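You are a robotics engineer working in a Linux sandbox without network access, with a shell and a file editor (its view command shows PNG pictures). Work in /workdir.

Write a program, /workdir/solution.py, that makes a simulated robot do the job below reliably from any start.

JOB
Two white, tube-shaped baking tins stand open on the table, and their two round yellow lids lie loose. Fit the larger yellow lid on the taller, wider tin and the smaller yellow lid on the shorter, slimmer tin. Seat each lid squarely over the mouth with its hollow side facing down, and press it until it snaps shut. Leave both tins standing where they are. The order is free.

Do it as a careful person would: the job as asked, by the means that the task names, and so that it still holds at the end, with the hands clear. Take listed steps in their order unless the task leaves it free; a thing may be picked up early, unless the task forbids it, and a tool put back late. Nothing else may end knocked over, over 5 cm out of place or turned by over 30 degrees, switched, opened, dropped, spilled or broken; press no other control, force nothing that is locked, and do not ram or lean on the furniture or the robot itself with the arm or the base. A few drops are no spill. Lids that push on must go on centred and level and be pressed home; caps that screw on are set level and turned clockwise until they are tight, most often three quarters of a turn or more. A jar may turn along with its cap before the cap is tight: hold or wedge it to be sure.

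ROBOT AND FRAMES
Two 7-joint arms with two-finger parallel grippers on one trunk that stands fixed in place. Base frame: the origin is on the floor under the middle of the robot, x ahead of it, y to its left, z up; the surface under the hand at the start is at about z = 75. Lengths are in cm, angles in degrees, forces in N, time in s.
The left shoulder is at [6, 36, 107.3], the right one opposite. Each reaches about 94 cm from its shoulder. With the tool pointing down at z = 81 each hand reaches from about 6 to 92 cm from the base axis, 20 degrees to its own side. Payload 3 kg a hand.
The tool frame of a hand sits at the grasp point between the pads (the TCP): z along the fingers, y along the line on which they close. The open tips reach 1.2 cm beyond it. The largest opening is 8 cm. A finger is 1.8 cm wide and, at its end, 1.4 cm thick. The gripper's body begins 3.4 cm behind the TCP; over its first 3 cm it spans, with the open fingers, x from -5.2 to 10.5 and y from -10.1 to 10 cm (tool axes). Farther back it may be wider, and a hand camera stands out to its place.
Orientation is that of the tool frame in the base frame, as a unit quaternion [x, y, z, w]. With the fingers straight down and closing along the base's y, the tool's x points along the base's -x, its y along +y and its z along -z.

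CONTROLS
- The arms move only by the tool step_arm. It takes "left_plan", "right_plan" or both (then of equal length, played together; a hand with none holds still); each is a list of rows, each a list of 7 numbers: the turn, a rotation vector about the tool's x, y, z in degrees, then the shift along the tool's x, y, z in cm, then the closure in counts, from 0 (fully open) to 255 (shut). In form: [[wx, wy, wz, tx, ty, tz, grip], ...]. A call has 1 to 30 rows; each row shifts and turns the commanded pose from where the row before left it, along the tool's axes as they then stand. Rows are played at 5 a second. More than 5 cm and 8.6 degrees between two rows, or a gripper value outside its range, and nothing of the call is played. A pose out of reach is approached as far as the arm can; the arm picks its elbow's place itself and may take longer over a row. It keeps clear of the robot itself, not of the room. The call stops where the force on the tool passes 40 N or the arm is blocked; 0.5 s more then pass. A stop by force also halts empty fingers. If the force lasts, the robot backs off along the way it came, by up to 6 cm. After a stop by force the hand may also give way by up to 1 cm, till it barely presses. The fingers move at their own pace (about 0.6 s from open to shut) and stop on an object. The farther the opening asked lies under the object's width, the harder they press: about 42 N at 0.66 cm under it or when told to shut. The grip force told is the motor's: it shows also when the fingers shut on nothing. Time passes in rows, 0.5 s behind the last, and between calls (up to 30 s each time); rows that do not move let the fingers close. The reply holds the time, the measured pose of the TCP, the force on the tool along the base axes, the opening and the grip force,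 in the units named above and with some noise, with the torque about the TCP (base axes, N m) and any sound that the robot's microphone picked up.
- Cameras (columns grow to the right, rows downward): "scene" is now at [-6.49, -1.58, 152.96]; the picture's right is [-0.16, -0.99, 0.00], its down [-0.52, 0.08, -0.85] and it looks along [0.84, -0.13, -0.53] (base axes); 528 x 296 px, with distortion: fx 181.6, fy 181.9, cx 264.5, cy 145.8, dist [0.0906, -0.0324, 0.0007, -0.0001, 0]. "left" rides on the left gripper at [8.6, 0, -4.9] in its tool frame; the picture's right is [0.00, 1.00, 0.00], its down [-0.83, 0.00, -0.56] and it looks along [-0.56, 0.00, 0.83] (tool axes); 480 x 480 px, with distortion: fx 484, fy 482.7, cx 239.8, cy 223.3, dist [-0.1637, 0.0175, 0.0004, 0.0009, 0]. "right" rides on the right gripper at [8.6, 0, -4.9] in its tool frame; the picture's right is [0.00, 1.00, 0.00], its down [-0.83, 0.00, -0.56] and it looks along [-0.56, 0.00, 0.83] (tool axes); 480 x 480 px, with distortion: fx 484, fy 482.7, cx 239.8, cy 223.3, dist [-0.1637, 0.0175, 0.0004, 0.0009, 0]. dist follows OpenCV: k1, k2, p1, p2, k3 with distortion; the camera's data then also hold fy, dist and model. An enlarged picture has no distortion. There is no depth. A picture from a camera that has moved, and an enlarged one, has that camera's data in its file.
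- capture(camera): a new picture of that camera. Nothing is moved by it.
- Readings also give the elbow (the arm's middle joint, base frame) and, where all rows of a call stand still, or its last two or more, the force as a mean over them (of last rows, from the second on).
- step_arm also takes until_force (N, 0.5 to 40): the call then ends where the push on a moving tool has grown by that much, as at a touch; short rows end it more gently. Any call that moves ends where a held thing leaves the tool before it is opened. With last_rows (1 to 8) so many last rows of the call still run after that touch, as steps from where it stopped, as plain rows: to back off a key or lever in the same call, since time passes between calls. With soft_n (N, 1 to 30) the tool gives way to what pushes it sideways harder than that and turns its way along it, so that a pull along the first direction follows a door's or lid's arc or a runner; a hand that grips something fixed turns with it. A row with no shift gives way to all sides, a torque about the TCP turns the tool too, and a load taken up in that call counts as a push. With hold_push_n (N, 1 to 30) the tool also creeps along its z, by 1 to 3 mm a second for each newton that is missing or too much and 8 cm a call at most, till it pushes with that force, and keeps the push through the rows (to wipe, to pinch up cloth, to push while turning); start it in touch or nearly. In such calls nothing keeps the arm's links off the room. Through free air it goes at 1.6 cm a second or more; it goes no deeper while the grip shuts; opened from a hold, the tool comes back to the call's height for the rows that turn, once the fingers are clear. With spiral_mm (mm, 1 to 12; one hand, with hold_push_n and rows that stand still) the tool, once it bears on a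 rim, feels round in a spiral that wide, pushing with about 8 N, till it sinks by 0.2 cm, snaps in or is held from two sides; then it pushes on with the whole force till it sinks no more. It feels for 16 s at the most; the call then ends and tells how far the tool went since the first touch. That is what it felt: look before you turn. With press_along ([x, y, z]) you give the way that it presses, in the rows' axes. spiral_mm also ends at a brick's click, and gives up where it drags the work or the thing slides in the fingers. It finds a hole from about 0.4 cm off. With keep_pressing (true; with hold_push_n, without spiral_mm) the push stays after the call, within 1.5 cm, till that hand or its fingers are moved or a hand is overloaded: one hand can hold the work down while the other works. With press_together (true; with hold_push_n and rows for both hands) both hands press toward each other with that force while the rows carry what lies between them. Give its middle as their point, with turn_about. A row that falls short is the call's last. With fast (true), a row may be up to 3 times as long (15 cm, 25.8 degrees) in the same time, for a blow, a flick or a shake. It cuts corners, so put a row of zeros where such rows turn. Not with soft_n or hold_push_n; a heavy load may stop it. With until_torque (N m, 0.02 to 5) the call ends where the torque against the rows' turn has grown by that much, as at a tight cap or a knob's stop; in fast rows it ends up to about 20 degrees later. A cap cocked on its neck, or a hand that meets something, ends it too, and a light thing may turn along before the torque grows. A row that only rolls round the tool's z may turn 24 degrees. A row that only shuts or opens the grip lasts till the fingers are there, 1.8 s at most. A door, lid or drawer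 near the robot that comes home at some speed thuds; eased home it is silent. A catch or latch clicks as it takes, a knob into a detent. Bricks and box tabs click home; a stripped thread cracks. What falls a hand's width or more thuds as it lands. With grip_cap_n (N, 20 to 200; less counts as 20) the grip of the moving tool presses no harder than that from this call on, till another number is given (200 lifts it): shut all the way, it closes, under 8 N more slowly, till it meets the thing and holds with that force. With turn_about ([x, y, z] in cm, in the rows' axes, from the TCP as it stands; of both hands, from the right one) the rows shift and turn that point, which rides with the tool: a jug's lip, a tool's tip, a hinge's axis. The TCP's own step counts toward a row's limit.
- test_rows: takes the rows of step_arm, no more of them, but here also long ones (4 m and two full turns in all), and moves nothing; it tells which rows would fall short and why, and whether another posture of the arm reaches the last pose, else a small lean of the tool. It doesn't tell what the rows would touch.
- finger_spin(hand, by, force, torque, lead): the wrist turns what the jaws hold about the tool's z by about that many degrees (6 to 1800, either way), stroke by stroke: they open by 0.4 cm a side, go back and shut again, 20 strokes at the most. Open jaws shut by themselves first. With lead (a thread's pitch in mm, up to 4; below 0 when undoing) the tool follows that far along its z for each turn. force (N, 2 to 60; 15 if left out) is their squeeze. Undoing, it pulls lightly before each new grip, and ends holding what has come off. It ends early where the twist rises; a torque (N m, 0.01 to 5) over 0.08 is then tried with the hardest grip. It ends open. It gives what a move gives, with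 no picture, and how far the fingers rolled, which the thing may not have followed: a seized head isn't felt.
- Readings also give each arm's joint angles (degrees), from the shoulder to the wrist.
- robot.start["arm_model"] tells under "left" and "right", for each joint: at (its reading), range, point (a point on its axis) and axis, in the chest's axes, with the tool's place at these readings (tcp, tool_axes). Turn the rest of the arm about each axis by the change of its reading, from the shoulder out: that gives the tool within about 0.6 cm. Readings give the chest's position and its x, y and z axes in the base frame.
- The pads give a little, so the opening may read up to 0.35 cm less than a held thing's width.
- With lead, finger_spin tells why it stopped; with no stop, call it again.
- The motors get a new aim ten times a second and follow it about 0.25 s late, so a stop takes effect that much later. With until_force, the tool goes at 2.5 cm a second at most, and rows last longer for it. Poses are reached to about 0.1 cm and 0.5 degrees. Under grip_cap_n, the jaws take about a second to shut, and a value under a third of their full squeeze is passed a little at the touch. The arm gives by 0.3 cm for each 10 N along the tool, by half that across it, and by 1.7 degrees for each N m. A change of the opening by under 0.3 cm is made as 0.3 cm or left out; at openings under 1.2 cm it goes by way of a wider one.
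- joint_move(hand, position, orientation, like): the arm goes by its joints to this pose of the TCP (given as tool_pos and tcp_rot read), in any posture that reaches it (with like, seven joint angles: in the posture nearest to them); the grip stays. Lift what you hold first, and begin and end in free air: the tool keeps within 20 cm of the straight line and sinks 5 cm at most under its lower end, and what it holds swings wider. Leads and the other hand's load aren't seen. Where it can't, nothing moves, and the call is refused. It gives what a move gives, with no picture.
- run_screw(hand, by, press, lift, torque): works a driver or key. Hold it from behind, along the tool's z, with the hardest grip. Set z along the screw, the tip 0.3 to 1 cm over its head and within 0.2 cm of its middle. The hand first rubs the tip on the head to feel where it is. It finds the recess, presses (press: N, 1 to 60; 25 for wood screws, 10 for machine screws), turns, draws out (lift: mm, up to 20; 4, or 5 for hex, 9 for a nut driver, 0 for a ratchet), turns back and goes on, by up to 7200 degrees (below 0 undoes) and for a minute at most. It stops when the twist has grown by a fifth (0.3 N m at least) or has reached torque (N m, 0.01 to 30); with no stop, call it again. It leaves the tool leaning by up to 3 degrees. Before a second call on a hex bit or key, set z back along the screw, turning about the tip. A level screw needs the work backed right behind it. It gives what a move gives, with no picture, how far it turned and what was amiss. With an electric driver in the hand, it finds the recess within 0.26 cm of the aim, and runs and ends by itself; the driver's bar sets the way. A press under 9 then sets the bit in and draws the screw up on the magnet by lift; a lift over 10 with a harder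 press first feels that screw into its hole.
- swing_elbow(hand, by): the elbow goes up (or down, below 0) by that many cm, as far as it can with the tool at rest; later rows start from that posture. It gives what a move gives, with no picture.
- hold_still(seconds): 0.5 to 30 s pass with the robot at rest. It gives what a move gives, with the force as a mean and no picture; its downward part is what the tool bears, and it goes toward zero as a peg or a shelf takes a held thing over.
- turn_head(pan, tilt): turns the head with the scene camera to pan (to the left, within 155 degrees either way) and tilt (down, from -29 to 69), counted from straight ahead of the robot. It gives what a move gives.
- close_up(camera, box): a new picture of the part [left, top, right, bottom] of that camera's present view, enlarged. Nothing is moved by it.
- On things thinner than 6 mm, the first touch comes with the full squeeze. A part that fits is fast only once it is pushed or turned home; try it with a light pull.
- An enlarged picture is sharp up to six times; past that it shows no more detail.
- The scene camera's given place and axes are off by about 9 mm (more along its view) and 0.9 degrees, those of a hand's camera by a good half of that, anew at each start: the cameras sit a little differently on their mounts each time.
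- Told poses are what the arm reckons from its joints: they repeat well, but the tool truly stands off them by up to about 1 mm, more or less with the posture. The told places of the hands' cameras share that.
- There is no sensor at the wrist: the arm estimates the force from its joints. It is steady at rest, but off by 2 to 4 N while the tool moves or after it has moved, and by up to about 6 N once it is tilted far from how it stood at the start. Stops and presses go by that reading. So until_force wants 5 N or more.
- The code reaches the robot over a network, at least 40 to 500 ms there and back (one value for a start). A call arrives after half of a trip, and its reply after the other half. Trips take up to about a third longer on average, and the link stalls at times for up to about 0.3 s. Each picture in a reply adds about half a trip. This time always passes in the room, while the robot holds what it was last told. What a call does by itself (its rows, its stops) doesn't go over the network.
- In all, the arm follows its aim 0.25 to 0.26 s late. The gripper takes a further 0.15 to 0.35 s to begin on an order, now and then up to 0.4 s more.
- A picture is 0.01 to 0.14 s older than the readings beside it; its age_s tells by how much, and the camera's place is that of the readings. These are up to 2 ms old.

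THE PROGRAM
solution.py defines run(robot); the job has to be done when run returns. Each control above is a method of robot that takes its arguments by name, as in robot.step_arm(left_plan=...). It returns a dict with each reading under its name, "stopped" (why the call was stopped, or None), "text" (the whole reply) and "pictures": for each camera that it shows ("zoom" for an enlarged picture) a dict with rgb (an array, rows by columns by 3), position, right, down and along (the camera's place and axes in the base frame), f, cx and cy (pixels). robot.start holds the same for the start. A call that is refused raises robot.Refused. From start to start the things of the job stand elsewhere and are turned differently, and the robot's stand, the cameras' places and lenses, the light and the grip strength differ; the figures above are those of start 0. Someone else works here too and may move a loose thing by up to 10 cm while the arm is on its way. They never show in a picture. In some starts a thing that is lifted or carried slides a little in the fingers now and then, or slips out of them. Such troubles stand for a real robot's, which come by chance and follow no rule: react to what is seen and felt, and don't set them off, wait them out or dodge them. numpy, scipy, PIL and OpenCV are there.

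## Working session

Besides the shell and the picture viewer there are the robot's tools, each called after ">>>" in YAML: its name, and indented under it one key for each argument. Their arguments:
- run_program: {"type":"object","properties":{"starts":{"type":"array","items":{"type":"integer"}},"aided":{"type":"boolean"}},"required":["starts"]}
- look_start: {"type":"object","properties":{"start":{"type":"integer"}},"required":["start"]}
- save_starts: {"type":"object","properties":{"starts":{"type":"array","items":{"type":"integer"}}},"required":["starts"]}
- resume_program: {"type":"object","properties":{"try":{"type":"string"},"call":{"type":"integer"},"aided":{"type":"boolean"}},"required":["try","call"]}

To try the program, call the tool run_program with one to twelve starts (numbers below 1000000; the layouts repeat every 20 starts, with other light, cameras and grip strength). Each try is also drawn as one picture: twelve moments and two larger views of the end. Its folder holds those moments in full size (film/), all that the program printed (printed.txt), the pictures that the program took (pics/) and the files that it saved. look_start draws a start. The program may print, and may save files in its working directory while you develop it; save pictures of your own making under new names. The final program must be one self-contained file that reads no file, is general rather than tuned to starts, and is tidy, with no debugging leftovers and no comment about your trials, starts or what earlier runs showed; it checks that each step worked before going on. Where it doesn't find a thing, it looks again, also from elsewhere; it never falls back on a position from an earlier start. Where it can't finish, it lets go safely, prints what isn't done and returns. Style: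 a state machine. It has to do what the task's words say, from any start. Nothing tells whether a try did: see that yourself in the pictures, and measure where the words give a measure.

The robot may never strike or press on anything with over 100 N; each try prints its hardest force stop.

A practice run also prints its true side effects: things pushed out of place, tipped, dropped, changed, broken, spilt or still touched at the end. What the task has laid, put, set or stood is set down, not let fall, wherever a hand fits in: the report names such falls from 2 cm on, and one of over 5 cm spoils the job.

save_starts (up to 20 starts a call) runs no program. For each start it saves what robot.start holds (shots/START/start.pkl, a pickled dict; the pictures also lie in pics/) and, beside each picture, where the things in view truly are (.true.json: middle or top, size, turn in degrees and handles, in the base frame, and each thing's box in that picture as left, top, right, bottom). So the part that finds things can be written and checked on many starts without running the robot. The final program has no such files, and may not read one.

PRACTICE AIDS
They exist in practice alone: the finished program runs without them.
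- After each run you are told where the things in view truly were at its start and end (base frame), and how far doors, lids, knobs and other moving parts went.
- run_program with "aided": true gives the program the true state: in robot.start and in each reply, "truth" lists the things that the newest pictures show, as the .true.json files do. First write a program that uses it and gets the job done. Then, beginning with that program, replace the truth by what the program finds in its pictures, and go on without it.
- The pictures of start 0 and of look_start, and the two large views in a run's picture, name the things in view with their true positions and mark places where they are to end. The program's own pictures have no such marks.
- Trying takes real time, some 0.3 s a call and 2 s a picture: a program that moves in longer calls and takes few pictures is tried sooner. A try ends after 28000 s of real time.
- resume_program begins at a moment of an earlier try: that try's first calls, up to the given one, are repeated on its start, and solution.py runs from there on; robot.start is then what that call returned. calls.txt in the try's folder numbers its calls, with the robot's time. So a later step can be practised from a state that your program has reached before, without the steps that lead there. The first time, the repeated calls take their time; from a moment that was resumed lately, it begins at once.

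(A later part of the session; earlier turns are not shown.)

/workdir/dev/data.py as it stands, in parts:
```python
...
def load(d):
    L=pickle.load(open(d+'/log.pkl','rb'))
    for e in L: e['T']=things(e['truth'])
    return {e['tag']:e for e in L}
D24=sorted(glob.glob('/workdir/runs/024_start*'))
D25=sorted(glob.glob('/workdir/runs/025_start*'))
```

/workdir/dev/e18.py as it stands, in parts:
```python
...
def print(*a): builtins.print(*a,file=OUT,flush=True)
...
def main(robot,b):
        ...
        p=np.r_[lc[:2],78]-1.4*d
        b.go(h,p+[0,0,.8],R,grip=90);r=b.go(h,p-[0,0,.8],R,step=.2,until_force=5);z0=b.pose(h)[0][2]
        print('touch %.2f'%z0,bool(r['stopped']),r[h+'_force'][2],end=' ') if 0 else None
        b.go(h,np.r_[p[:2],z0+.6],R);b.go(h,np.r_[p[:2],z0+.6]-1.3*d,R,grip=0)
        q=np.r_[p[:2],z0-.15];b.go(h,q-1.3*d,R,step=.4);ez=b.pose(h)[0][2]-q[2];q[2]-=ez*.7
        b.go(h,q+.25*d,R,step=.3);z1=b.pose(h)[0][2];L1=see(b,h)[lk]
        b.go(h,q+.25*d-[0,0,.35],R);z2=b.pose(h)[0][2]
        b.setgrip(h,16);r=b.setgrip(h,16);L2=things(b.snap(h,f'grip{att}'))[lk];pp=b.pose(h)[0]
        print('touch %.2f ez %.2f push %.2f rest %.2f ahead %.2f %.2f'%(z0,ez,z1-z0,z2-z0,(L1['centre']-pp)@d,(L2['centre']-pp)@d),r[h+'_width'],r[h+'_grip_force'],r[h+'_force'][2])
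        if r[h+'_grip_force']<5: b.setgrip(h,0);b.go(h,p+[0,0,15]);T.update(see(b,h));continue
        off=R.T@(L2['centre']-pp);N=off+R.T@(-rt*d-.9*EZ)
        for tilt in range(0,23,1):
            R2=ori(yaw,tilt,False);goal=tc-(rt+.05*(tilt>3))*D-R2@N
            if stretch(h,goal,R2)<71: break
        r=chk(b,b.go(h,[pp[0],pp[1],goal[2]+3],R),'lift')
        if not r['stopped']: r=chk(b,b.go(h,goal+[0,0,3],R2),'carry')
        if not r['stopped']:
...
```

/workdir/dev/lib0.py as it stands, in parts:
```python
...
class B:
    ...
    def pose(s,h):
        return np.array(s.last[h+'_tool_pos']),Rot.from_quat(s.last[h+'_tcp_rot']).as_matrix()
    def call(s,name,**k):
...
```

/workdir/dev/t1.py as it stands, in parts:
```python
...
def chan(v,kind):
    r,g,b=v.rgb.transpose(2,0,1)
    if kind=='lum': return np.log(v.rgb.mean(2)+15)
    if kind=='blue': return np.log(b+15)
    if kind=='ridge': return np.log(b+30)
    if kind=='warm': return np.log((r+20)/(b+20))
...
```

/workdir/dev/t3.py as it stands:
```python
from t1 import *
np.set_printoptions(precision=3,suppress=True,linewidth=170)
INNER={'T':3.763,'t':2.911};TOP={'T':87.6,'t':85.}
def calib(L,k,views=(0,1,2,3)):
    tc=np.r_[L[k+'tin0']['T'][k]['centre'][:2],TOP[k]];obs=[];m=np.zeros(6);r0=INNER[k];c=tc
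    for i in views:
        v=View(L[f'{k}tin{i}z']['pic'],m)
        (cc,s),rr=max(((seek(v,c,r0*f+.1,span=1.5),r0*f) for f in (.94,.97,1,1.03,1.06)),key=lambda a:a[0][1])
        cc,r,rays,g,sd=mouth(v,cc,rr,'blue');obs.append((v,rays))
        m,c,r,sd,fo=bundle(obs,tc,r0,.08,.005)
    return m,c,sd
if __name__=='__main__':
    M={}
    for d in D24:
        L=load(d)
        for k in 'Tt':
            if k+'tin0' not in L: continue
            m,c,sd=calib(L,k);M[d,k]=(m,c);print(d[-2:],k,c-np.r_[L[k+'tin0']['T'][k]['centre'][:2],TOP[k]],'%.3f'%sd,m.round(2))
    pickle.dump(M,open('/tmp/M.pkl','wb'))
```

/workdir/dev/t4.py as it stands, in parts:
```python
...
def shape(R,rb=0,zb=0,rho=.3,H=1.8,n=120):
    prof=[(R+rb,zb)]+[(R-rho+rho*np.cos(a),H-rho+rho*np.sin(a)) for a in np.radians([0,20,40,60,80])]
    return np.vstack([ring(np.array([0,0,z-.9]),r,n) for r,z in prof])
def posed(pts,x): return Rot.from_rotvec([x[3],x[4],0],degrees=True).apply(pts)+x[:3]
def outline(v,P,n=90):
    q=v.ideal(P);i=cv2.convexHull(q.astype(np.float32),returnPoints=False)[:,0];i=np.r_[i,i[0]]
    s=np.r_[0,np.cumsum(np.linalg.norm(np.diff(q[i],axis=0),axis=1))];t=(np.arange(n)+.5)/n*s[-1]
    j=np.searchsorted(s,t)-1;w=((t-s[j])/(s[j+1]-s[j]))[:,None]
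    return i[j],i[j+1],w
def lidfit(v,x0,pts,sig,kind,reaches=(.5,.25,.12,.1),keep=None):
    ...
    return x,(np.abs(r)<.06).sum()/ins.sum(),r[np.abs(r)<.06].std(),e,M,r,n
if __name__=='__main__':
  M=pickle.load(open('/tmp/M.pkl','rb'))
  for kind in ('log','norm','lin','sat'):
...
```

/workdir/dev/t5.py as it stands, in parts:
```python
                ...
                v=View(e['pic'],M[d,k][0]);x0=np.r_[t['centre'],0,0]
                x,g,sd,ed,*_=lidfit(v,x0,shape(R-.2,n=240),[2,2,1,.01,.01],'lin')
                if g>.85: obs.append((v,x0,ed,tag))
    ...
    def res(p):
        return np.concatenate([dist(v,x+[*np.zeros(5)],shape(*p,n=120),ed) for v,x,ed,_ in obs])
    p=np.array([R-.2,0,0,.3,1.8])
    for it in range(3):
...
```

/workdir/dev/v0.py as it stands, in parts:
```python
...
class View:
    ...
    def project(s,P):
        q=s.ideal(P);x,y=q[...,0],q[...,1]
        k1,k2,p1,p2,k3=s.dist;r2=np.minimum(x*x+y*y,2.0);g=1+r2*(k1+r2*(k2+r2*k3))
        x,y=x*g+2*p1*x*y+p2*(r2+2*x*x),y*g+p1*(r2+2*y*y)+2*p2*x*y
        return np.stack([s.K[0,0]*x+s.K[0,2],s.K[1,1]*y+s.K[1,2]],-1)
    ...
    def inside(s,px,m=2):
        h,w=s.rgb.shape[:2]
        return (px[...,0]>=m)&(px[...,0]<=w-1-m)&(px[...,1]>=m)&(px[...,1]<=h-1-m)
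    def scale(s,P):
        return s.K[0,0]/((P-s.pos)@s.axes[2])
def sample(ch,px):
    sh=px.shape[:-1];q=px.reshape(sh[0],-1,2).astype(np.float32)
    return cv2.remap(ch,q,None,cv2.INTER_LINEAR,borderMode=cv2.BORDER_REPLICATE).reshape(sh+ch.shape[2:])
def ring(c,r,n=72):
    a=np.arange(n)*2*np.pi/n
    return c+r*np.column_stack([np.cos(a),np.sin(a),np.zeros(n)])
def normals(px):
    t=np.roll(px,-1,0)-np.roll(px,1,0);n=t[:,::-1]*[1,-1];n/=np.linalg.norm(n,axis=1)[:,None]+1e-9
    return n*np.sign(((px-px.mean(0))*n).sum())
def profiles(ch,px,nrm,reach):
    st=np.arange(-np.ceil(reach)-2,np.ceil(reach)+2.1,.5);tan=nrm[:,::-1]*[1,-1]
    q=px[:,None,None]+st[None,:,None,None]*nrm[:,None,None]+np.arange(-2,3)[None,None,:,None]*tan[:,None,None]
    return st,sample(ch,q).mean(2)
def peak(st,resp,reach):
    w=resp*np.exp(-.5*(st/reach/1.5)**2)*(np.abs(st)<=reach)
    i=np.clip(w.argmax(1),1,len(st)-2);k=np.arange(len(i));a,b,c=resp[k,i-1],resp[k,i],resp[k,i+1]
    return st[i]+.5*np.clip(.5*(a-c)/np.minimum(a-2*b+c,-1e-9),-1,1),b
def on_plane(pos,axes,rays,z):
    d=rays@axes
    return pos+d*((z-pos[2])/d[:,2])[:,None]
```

```bash
cd /workdir/dev; sed -i 's/shape(\*p,n=120)/shape(*p,1.8,n=120)/; s/p=np.array(\[R-.2,0,0,.3,1.8\])/p=np.array([R-.28,.06,.06,.25])/; s/shape(R-.2,n=240)/shape(R-.27,.065,.065,.25,n=240)/' t5.py; python3 t5.py
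```

```text
T 37 [4.007 0.08  0.074 0.187] 0.06252796084722807 0.03908414187832452
  offs [-0.01   0.006] [0.068 0.054]
T 37 [4.01  0.077 0.072 0.194] 0.025258512131508922 0.010775781126488852
  offs [ 0. -0.] [0. 0.]
T 37 [4.01  0.076 0.07  0.196] 0.02525501375680229 0.010734264578541862
  offs [ 0.001 -0.   ] [0. 0.]
t 23 [3.151 0.076 0.053 0.179] 0.08144998709283349 0.05265289883275699
  offs [-0.013  0.006] [0.085 0.075]
t 23 [3.157 0.071 0.066 0.2  ] 0.0244856848588461 0.010542393375499034
  offs [-0.  0.] [0.001 0.001]
t 23 [3.157 0.072 0.068 0.2  ] 0.024475913229164724 0.0106380389301674
  offs [-0. -0.] [0. 0.]
```

```bash
cd /workdir/dev; cat > t6.py <<'E'
from t4 import *
M=pickle.load(open('/tmp/M.pkl','rb'))
SHP={k:shape(INNER[k]+.247,.075,.07,.2,n=240) for k in 'Tt'}
import os
ims=[]
def mouth2(v,c,r,ch,mask):
    c=c.copy();z=c[2]
    for reach in (.4,.2,.1):
        px=v.project(ring(c,r,90));n=normals(px);k=v.scale(c);R=max(2.5,reach*k)
        st,pr=profiles(ch,px,n,R);resp=gaussian_filter1d(pr,1.5,order=1,axis=1)
        vis=v.inside(px,3)&(sample(mask,px[:,None])[:,0]<.5)
        t,s=peak(st,resp,R);ok=vis&(s>.3*np.median(s[vis]))
        rays=v.rays((px+t[:,None]*n)[ok]);P=on_plane(v.pos,v.axes,rays,z)
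        f=least_squares(lambda p:np.r_[np.hypot(*(P[:,:2]-p[:2]).T)-p[2],(p[2]-r)*.1],[*c[:2],r],loss='cauchy',f_scale=.03)
        c[:2]=f.x[:2]
    return c,f.x[2],(np.abs(f.fun)<.06).sum()/vis.sum(),vis.sum()
for d in D24+D25:
    L=load(d);d0=d.replace('025','024')
    for tag,e in L.items():
        if 'held' not in tag: continue
        k='T' if tag[0]=='h' else tag[0];lk={'T':'L','t':'l'}[k]
        if (d0,k) not in M or lk not in e['T']: continue
        v=View(e['pic'],M[d0,k][0]);t=e['T'][lk];x0=np.r_[t['centre'],0,0]
        Rt=Rot.from_quat(e['state'][e['cam']+'_tcp_rot']).as_matrix();y=Rt[:,1];D=np.cross(y,UP)
        if tag[0]=='h':
            x0[3:]=Rot.align_vectors([-Rt[:,2]],[UP])[0].as_rotvec(degrees=True)[:2]
        x,g,sd,ed,*_=lidfit(v,x0+[.2,.2,.2,0,0],SHP[k],[1,1,1,8,8],'lin',(.8,.5,.25,.12,.1,.1))
        mask=np.zeros((480,480),np.float32);q=v.project(posed(SHP[k],x));cv2.fillConvexPoly(mask,cv2.convexHull(q.astype(np.int32)),1);mask=cv2.dilate(mask,np.ones((21,21)))
        c,r,gg,nv=mouth2(v,M[d0,k][1],INNER[k]+.02,chan(v,'blue'),mask)
        tc=np.r_[e['T'][k]['centre'][:2],TOP[k]];B=np.array([D,y,UP])
        n=Rot.from_rotvec([*x[3:],0],degrees=True).apply(UP)
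        print(d[-11:],tag,'lid',(B@(x[:3]-x0[:3])).round(2),'tilt',np.degrees(B@n)[:2].round(1),t['tilt'],'%.2f %.3f'%(g,sd),'tin',(B@(c-tc))[:2].round(2),(B@(c-M[d0,k][1]))[:2].round(2),'%.2f %.2f'%(r-INNER[k],gg),'rel',(B@(x[:3]-x0[:3]-c+tc))[:2].round(2))
E
python3 t6.py
```

```text
024_start61 Theld1 lid [ 0.09 -0.06 -0.15] tilt [ 1.1 -0.4] 0 0.96 0.011 tin [-0.02 -0.08] [-0.02 -0.05] -0.01 1.00 rel [0.11 0.02]
024_start61 theld1 lid [ 0.04 -0.04 -0.38] tilt [3.6 0. ] 0 0.77 0.016 tin [-0.05  0.04] [-0.01  0.03] -0.01 0.98 rel [ 0.1  -0.08]
024_start62 Theld0 lid [ 0.08 -0.01 -0.14] tilt [ 0.2 -0.2] 0 0.94 0.013 tin [-0.02 -0.  ] [-0.01 -0.02] -0.01 1.00 rel [ 0.1 -0. ]
024_start62 theld0 lid [-0.11 -0.08 -0.11] tilt [ 1.1 -0. ] 0 0.86 0.013 tin [-0.16 -0.08] [-0.04 -0.02] -0.01 1.02 rel [0.05 0.01]
024_start63 Theld0 lid [-0.02 -0.01 -0.12] tilt [0.3 0.1] 0 1.00 0.008 tin [-0.02 -0.02] [ 0.   -0.03] -0.00 1.02 rel [0.01 0.01]
024_start63 theld0 lid [ 0.02 -0.08 -0.03] tilt [-0.8 -0.1] 1 0.81 0.013 tin [-0.05 -0.08] [-0.02 -0.04] -0.01 1.02 rel [ 0.07 -0.01]
024_start64 Theld2 lid [ 0.15 -0.08 -0.02] tilt [ 0.3 -0. ] 0 0.85 0.013 tin [ 0.07 -0.07] [ 0.07 -0.01] 0.00 1.02 rel [ 0.08 -0.01]
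024_start64 theld0 lid [0.01 0.   0.08] tilt [-0.6 -0.5] 0 0.90 0.017 tin [-0.01 -0.05] [-0.    0.02] -0.01 0.98 rel [0.02 0.05]
024_start65 Theld2 lid [ 0.18 -0.02 -0.12] tilt [0.7 0.8] 0 0.90 0.019 tin [-0.01  0.01] [-0.04 -0.02] -0.01 0.84 rel [ 0.2  -0.03]
024_start65 theld0 lid [ 0.09  0.   -0.06] tilt [-0.9  0.1] 0 0.85 0.018 tin [ 0.03 -0.  ] [-0.01 -0.01] -0.01 1.02 rel [0.06 0.  ]
024_start67 Theld0 lid [ 0.    0.03 -0.13] tilt [-0.2  0.7] 0 0.93 0.013 tin [-0.02 -0.03] [-0.04 -0.01] -0.01 1.02 rel [0.02 0.07]
024_start67 theld0 lid [ 0.15  0.01 -0.41] tilt [ 3.1 -2.3] 0 0.68 0.020 tin [-0.1  -0.03] [-0.03 -0.01] -0.00 1.00 rel [0.25 0.04]
024_start70 Theld0 lid [ 0.02 -0.03 -0.12] tilt [0.7 0.4] 0 0.98 0.011 tin [-0.01 -0.01] [-0.01 -0.03] -0.01 0.98 rel [ 0.03 -0.02]
024_start70 theld0 lid [ 0.09  0.04 -0.1 ] tilt [1.1 0.2] 0 0.87 0.017 tin [-0.04  0.01] [-0.02  0.  ] -0.01 1.02 rel [0.13 0.03]
024_start73 Theld0 lid [ 0.13  0.11 -0.14] tilt [0.4 0. ] 0 0.98 0.007 tin [0.01 0.08] [-0.04  0.03] -0.01 1.00 rel [0.12 0.03]
024_start73 theld0 lid [0.16 0.04 0.03] tilt [-0.1  0.2] 0 0.82 0.012 tin [0.02 0.  ] [-0.01 -0.02] -0.02 1.02 rel [0.14 0.04]
024_start74 Theld0 lid [ 0.02  0.08 -0.39] tilt [ 1.5 -0.1] 0 0.96 0.017 tin [-0.02  0.06] [ 0.01 -0.03] 0.00 1.02 rel [0.04 0.02]
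024_start74 theld0 lid [ 0.18 -0.04  0.01] tilt [0.3 0.1] 0 0.80 0.011 tin [-0.   -0.03] [-0.05 -0.08] -0.02 1.02 rel [ 0.18 -0.01]
024_start78 Theld2 lid [ 0.11  0.06 -0.12] tilt [ 0.4 -0.1] 0 0.96 0.009 tin [0.02 0.01] [0.01 0.01] -0.01 1.00 rel [0.09 0.05]
024_start78 theld0 lid [ 0.08 -0.05  0.03] tilt [-0.6 -0.2] 0 0.93 0.013 tin [-0.02 -0.03] [-0.01 -0.  ] -0.01 1.00 rel [ 0.1  -0.03]
024_start79 theld0 lid [-0.04  0.03 -0.01] tilt [-0.8 -0.5] 0 0.92 0.012 tin [-0.07  0.03] [-0.02 -0.  ] -0.02 1.02 rel [ 0.03 -0.01]
025_start64 held0 lid [-0.01 -0.05  0.11] tilt [-1.1  0.3] 1 0.90 0.016 tin [ 0.07 -0.05] [0.07 0.01] 0.02 1.02 rel [-0.08  0.  ]
025_start65 held0 lid [ 0.4   0.1  -0.49] tilt [-7.2 -0.3] 11 0.68 0.017 tin [-0.03  0.03] [-0.05  0.  ] -0.03 1.02 rel [0.43 0.07]
025_start77 held0 lid [-0.03 -0.02 -0.04] tilt [-0.1  0.1] 0 0.98 0.018 tin [-0.09  0.01] [-0.08  0.01] -0.03 1.03 rel [ 0.06 -0.04]
025_start79 held0 lid [-0.03  0.08 -0.09] tilt [-7.4  0.2] 7 0.97 0.013 tin [-0.03 -0.01] [ 0.01 -0.06] 0.01 1.02 rel [-0.   0.1]
```

```bash
cd /workdir/dev; cat > t7.py <<'E'
from t4 import *
M=pickle.load(open('/tmp/M.pkl','rb'))
SHP={k:shape(INNER[k]+.247,.075,.07,.2,n=240) for k in 'Tt'}
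ims=[]
for d,tag in [('024_start61','theld1'),('024_start67','theld0'),('025_start65','held0'),('024_start73','theld0')]:
    d='/workdir/runs/'+d;L=load(d);d0=d.replace('025','024');e=L[tag]
    k='T' if tag[0]=='h' else tag[0];lk={'T':'L','t':'l'}[k]
    v=View(e['pic'],M[d0,k][0]);t=e['T'][lk];x0=np.r_[t['centre'],0,0]
    Rt=Rot.from_quat(e['state'][e['cam']+'_tcp_rot']).as_matrix();y=Rt[:,1];D=np.cross(y,UP)
    if tag[0]=='h': x0[3:]=Rot.align_vectors([-Rt[:,2]],[UP])[0].as_rotvec(degrees=True)[:2]
    x,g,sd,ed,*_=lidfit(v,x0+[.2,.2,.2,0,0],SHP[k],[1,1,1,8,8],'lin',(.8,.5,.25,.12,.1,.1))
    im=cv2.resize(e['pic']['rgb'][240:,:,::-1],None,fx=2,fy=2,interpolation=cv2.INTER_CUBIC)
    for xx,col in((x0,(0,255,0)),):
        q=v.project(posed(SHP[k],xx));h=cv2.convexHull(((q-[0,240])*2+.5).astype(np.float32)*16).astype(np.int32);cv2.polylines(im,[h],1,col,1,cv2.LINE_AA,4)
    for p in ed: cv2.circle(im,tuple(np.rint((p-[0,240])*2+.5).astype(int)),2,(0,0,255),-1)
    ims.append(im)
cv2.imwrite('/tmp/m.png',np.vstack([np.hstack(ims[:2]),np.hstack(ims[2:])]))
E
python3 t7.py
```

```text
(no output)
```

View /tmp/m.png

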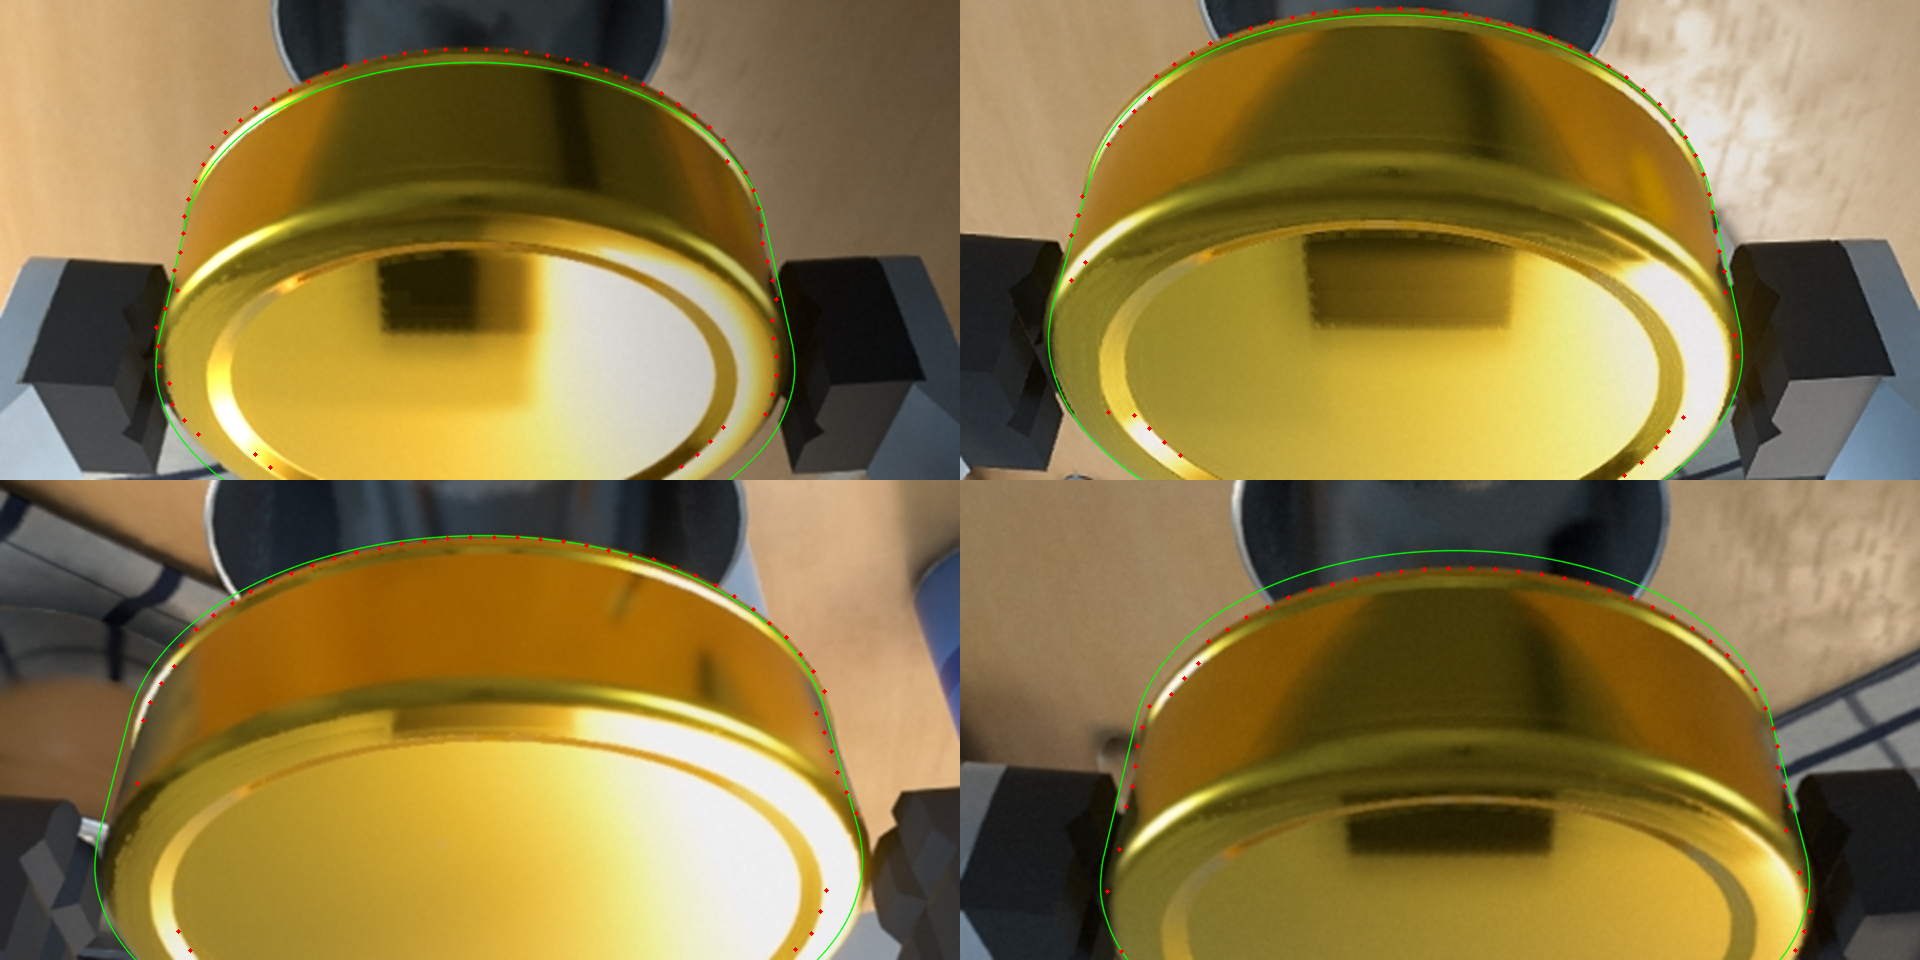

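```bash
cd /workdir/dev; grep -l spiral *.py; cat > t8.py <<'E'
from t4 import *
import t4
M=pickle.load(open('/tmp/M.pkl','rb'))
def chroma(v):
    r,g,b=cv2.GaussianBlur(v.rgb,(0,0),.7).transpose(2,0,1)
    c=(g-b)/(g+b+30);w=np.median(c[(r>g)&(g>b)&(c<.36)])
    return c,w
def lidfit2(v,x0,pts,sig,lo,hi,reaches=(.5,.25,.12,.1),basis=np.eye(5),start=None):
    c,w=chroma(v);ch=np.clip((c-w-lo)/(hi-lo),0,1);x=np.array(x0 if start is None else start,float);Bm=basis*np.array(sig,float)[:,None]
    for reach in reaches:
        a,b,ww=outline(v,posed(pts,x));Mm=pts[a]*(1-ww)+pts[b]*ww
        px=v.project(posed(Mm,x));n=normals(px);k=v.scale(x[:3]);R=max(2.5,reach*k)
        st,pr=profiles(ch,px,n,R);pr=np.maximum.accumulate(pr[:,::-1],axis=1)[:,::-1]
        t,s=peak(st,-gaussian_filter1d(pr,2,order=1,axis=1),R)
        ins=v.inside(px,3);ok=ins&(s>.04);e=(px+t[:,None]*n)[ok];n=n[ok];Mm=Mm[ok]
        def res(d): return np.r_[((v.project(posed(Mm,x0+d@Bm))-e)*n).sum(1)/k/(reach*.3),d*.3]
        f=least_squares(res,np.linalg.lstsq(Bm.T,x-x0,rcond=None)[0],loss='cauchy');x=x0+f.x@Bm
    r=f.fun[:-5]*reach*.3
    return x,(np.abs(r)<.06).sum()/ins.sum(),r[np.abs(r)<.06].std(),e
if __name__=='__main__':
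  Ls={d:load(d) for d in D24+D25}
  for lo,hi,dr in ((0,.2,0),(0,.3,0),(.03,.15,0),(0,.5,0)):
    SHP={k:shape(INNER[k]+.247+dr,.075,.07,.2,n=120) for k in 'Tt'}
    out={}
    for d,L in Ls.items():
        d0=d.replace('025','024')
        for tag,e in L.items():
            typ='held' if 'held' in tag else 'grip' if 'grip' in tag else 'lid'+tag[5:] if tag[1:4]=='lid' and d==d0 else None
            if not typ: continue
            k='T' if tag[0] in 'hg' else tag[0];lk={'T':'L','t':'l'}[k];TT=L[tag.rstrip('z')]['T']
            if (d0,k) not in M or lk not in TT: continue
            v=View(e['pic'],M[d0,k][0]);t=TT[lk];x0=np.r_[t['centre'],0,0]
            if t['tilt']>2: continue
            Rt=Rot.from_quat(e['state'][e['cam']+'_tcp_rot']).as_matrix();y=Rt[:,1];D=np.cross(y,UP);B=np.array([D,y,UP])
            x,g,sd,ed=lidfit2(v,x0+[.2,.2,.2,0,0],SHP[k],[1,1,1,8,8],lo,hi,(.8,.5,.25,.12,.1,.1))
            x2,g2,*_=lidfit2(v,x0,SHP[k],[1,1,1e-3,1e-3,1e-3],lo,hi,(.25,.12,.1))
            n=Rot.from_rotvec([*x[3:],0],degrees=True).apply(UP)
            out.setdefault((typ,k),[]).append([*B@(x[:3]-x0[:3]),*np.degrees(B@n)[:2],g,*(B@(x2[:3]-x0[:3]))[:2],g2])
    print(lo,hi,dr)
    for k in sorted(out):
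        if k[0] in('lida','lidb'): continue
        a=np.array(out[k]);print('  ',k,len(a),np.median(a,0).round(2),a.std(0).round(2),a[:,5].min().round(2))
E
time python3 t8.py
```

```text
0 0.2 0
   ('grip', 'T') 25 [ 0.04  0.01 -0.11 -0.31  0.01  1.   -0.09  0.03  0.84] [0.1  0.06 0.15 0.88 0.71 0.07 0.12 0.05 0.14] 0.69
   ('grip', 't') 12 [-0.03  0.01 -0.   -0.72 -0.1   0.89 -0.03  0.01  0.9 ] [0.07 0.07 0.1  0.37 0.31 0.03 0.11 0.07 0.04] 0.83
   ('held', 'T') 12 [ 0.14  0.   -0.25  1.39  0.04  0.94 -0.03 -0.01  0.76] [0.14 0.05 0.2  1.89 0.59 0.05 0.11 0.06 0.09] 0.85
   ('held', 't') 11 [ 0.02 -0.04 -0.01 -1.08 -0.45  0.88  0.01 -0.03  0.83] [0.07 0.04 0.09 0.82 0.33 0.05 0.1  0.04 0.06] 0.81
   ('lidaz', 'T') 21 [-0.07 -0.    0.11 -0.45 -0.07  1.   -0.05  0.    1.  ] [0.06 0.05 0.09 2.13 0.89 0.07 0.06 0.05 0.01] 0.66
   ('lidaz', 't') 12 [-0.05  0.01  0.1  -0.38  0.02  1.   -0.04  0.01  1.  ] [0.08 0.06 0.08 0.24 0.17 0.   0.08 0.06 0.  ] 1.0
   ('lidbz', 'T') 21 [-0.03  0.   -0.01 -0.56 -0.03  1.   -0.08  0.    0.98] [0.04 0.05 0.07 0.14 0.27 0.01 0.05 0.05 0.01] 0.98
   ('lidbz', 't') 12 [-0.03  0.01  0.03 -0.65  0.03  1.   -0.04  0.01  1.  ] [0.07 0.06 0.08 0.13 0.2  0.   0.07 0.06 0.  ] 0.99
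0 0.3 0
   ('grip', 'T') 25 [ 0.04  0.02 -0.09 -0.4  -0.01  1.   -0.06  0.03  0.87] [0.1  0.05 0.16 1.05 0.53 0.05 0.12 0.05 0.11] 0.81
   ('grip', 't') 12 [-0.    0.01 -0.01 -0.73 -0.07  0.89 -0.01  0.01  0.88] [0.07 0.07 0.09 0.4  0.34 0.04 0.1  0.07 0.04] 0.82
   ('held', 'T') 12 [ 0.13  0.   -0.22  0.83  0.18  0.89 -0.01 -0.01  0.74] [0.15 0.05 0.2  1.99 0.6  0.06 0.11 0.06 0.09] 0.78
   ('held', 't') 11 [ 0.03 -0.03 -0.01 -0.95 -0.47  0.88  0.02 -0.03  0.81] [0.06 0.05 0.11 1.12 0.44 0.06 0.11 0.04 0.09] 0.75
   ('lidaz', 'T') 21 [-0.04  0.    0.05 -0.35 -0.02  1.   -0.04  0.    1.  ] [0.06 0.05 0.08 3.12 1.06 0.1  0.06 0.05 0.03] 0.66
   ('lidaz', 't') 12 [-0.02  0.01  0.04 -0.26  0.06  1.   -0.01  0.01  1.  ] [0.08 0.06 0.09 0.32 0.19 0.   0.08 0.06 0.  ] 1.0
   ('lidbz', 'T') 21 [-0.01  0.   -0.03 -0.39 -0.    1.   -0.04  0.    0.98] [0.04 0.05 0.07 0.14 0.24 0.01 0.04 0.05 0.02] 0.96
   ('lidbz', 't') 12 [ 0.    0.01  0.01 -0.54  0.1   1.   -0.01  0.01  1.  ] [0.07 0.06 0.08 0.15 0.18 0.01 0.07 0.06 0.01] 0.96
0.03 0.15 0
   ('grip', 'T') 25 [ 0.03  0.02 -0.1  -0.66  0.02  0.98 -0.1   0.03  0.8 ] [0.2  0.07 0.29 2.22 0.81 0.11 0.12 0.06 0.14] 0.6
   ('grip', 't') 12 [-0.05  0.01  0.   -0.95 -0.11  0.89 -0.04  0.01  0.86] [0.08 0.07 0.09 0.25 0.31 0.04 0.11 0.07 0.05] 0.8
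   ('held', 'T') 12 [ 0.13  0.   -0.28  1.69 -0.05  0.96 -0.03 -0.02  0.77] [0.14 0.05 0.21 2.11 0.53 0.05 0.1  0.06 0.09] 0.82
   ('held', 't') 11 [ 0.   -0.02 -0.   -0.58 -0.45  0.85  0.01 -0.02  0.83] [0.06 0.05 0.11 0.87 0.45 0.05 0.11 0.04 0.06] 0.8
   ('lidaz', 'T') 21 [-0.07  0.    0.12 -0.57 -0.01  1.   -0.06 -0.    1.  ] [0.06 0.05 0.08 0.28 0.23 0.02 0.06 0.05 0.02] 0.92
   ('lidaz', 't') 12 [-0.06  0.01  0.11 -0.57  0.01  1.   -0.04  0.01  1.  ] [0.08 0.06 0.08 0.26 0.17 0.   0.08 0.06 0.  ] 1.0
   ('lidbz', 'T') 21 [-0.05  0.   -0.01 -0.68 -0.07  1.   -0.1   0.    0.98] [0.04 0.05 0.07 0.15 0.3  0.02 0.05 0.05 0.02] 0.93
   ('lidbz', 't') 12 [-0.03  0.01  0.03 -0.8   0.01  1.   -0.05  0.01  1.  ] [0.07 0.06 0.08 0.16 0.23 0.   0.07 0.06 0.  ] 0.99
0 0.5 0
   ('grip', 'T') 25 [ 0.06  0.02 -0.09  0.13 -0.14  0.88 -0.02  0.02  0.8 ] [0.53 0.05 0.44 2.32 0.34 0.1  0.11 0.04 0.1 ] 0.57
   ('grip', 't') 12 [ 0.01  0.02 -0.01  0.03 -0.19  0.79  0.01  0.01  0.75] [0.06 0.07 0.12 0.71 0.7  0.07 0.13 0.06 0.1 ] 0.69
   ('held', 'T') 12 [ 0.15  0.01 -0.23  0.97  0.08  0.78 -0.01 -0.01  0.72] [0.15 0.06 0.16 1.4  0.48 0.03 0.11 0.06 0.06] 0.71
   ('held', 't') 11 [ 0.03 -0.03 -0.02 -0.86 -0.25  0.75  0.03 -0.03  0.69] [0.06 0.05 0.12 1.23 0.45 0.07 0.11 0.05 0.11] 0.65
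   ('lidaz', 'T') 21 [ 0.02  0.    0.02 -0.04 -0.18  0.92 -0.01  0.    0.92] [0.07 0.05 0.16 4.49 1.7  0.15 0.07 0.04 0.06] 0.63
   ('lidaz', 't') 12 [-0.01  0.01  0.01 -0.1   0.13  1.   -0.01  0.01  1.  ] [0.07 0.06 0.09 0.5  0.25 0.   0.08 0.06 0.  ] 1.0
   ('lidbz', 'T') 21 [ 0.    0.   -0.04 -0.22 -0.04  0.98 -0.01  0.01  0.97] [0.04 0.05 0.07 0.15 0.23 0.03 0.04 0.05 0.03] 0.87
   ('lidbz', 't') 12 [ 0.02  0.01  0.   -0.25  0.21  0.98  0.01  0.01  0.98] [0.07 0.06 0.08 0.12 0.16 0.02 0.07 0.06 0.03] 0.91
real	0m40.675s
user	0m37.859s
sys	0m1.982s
```

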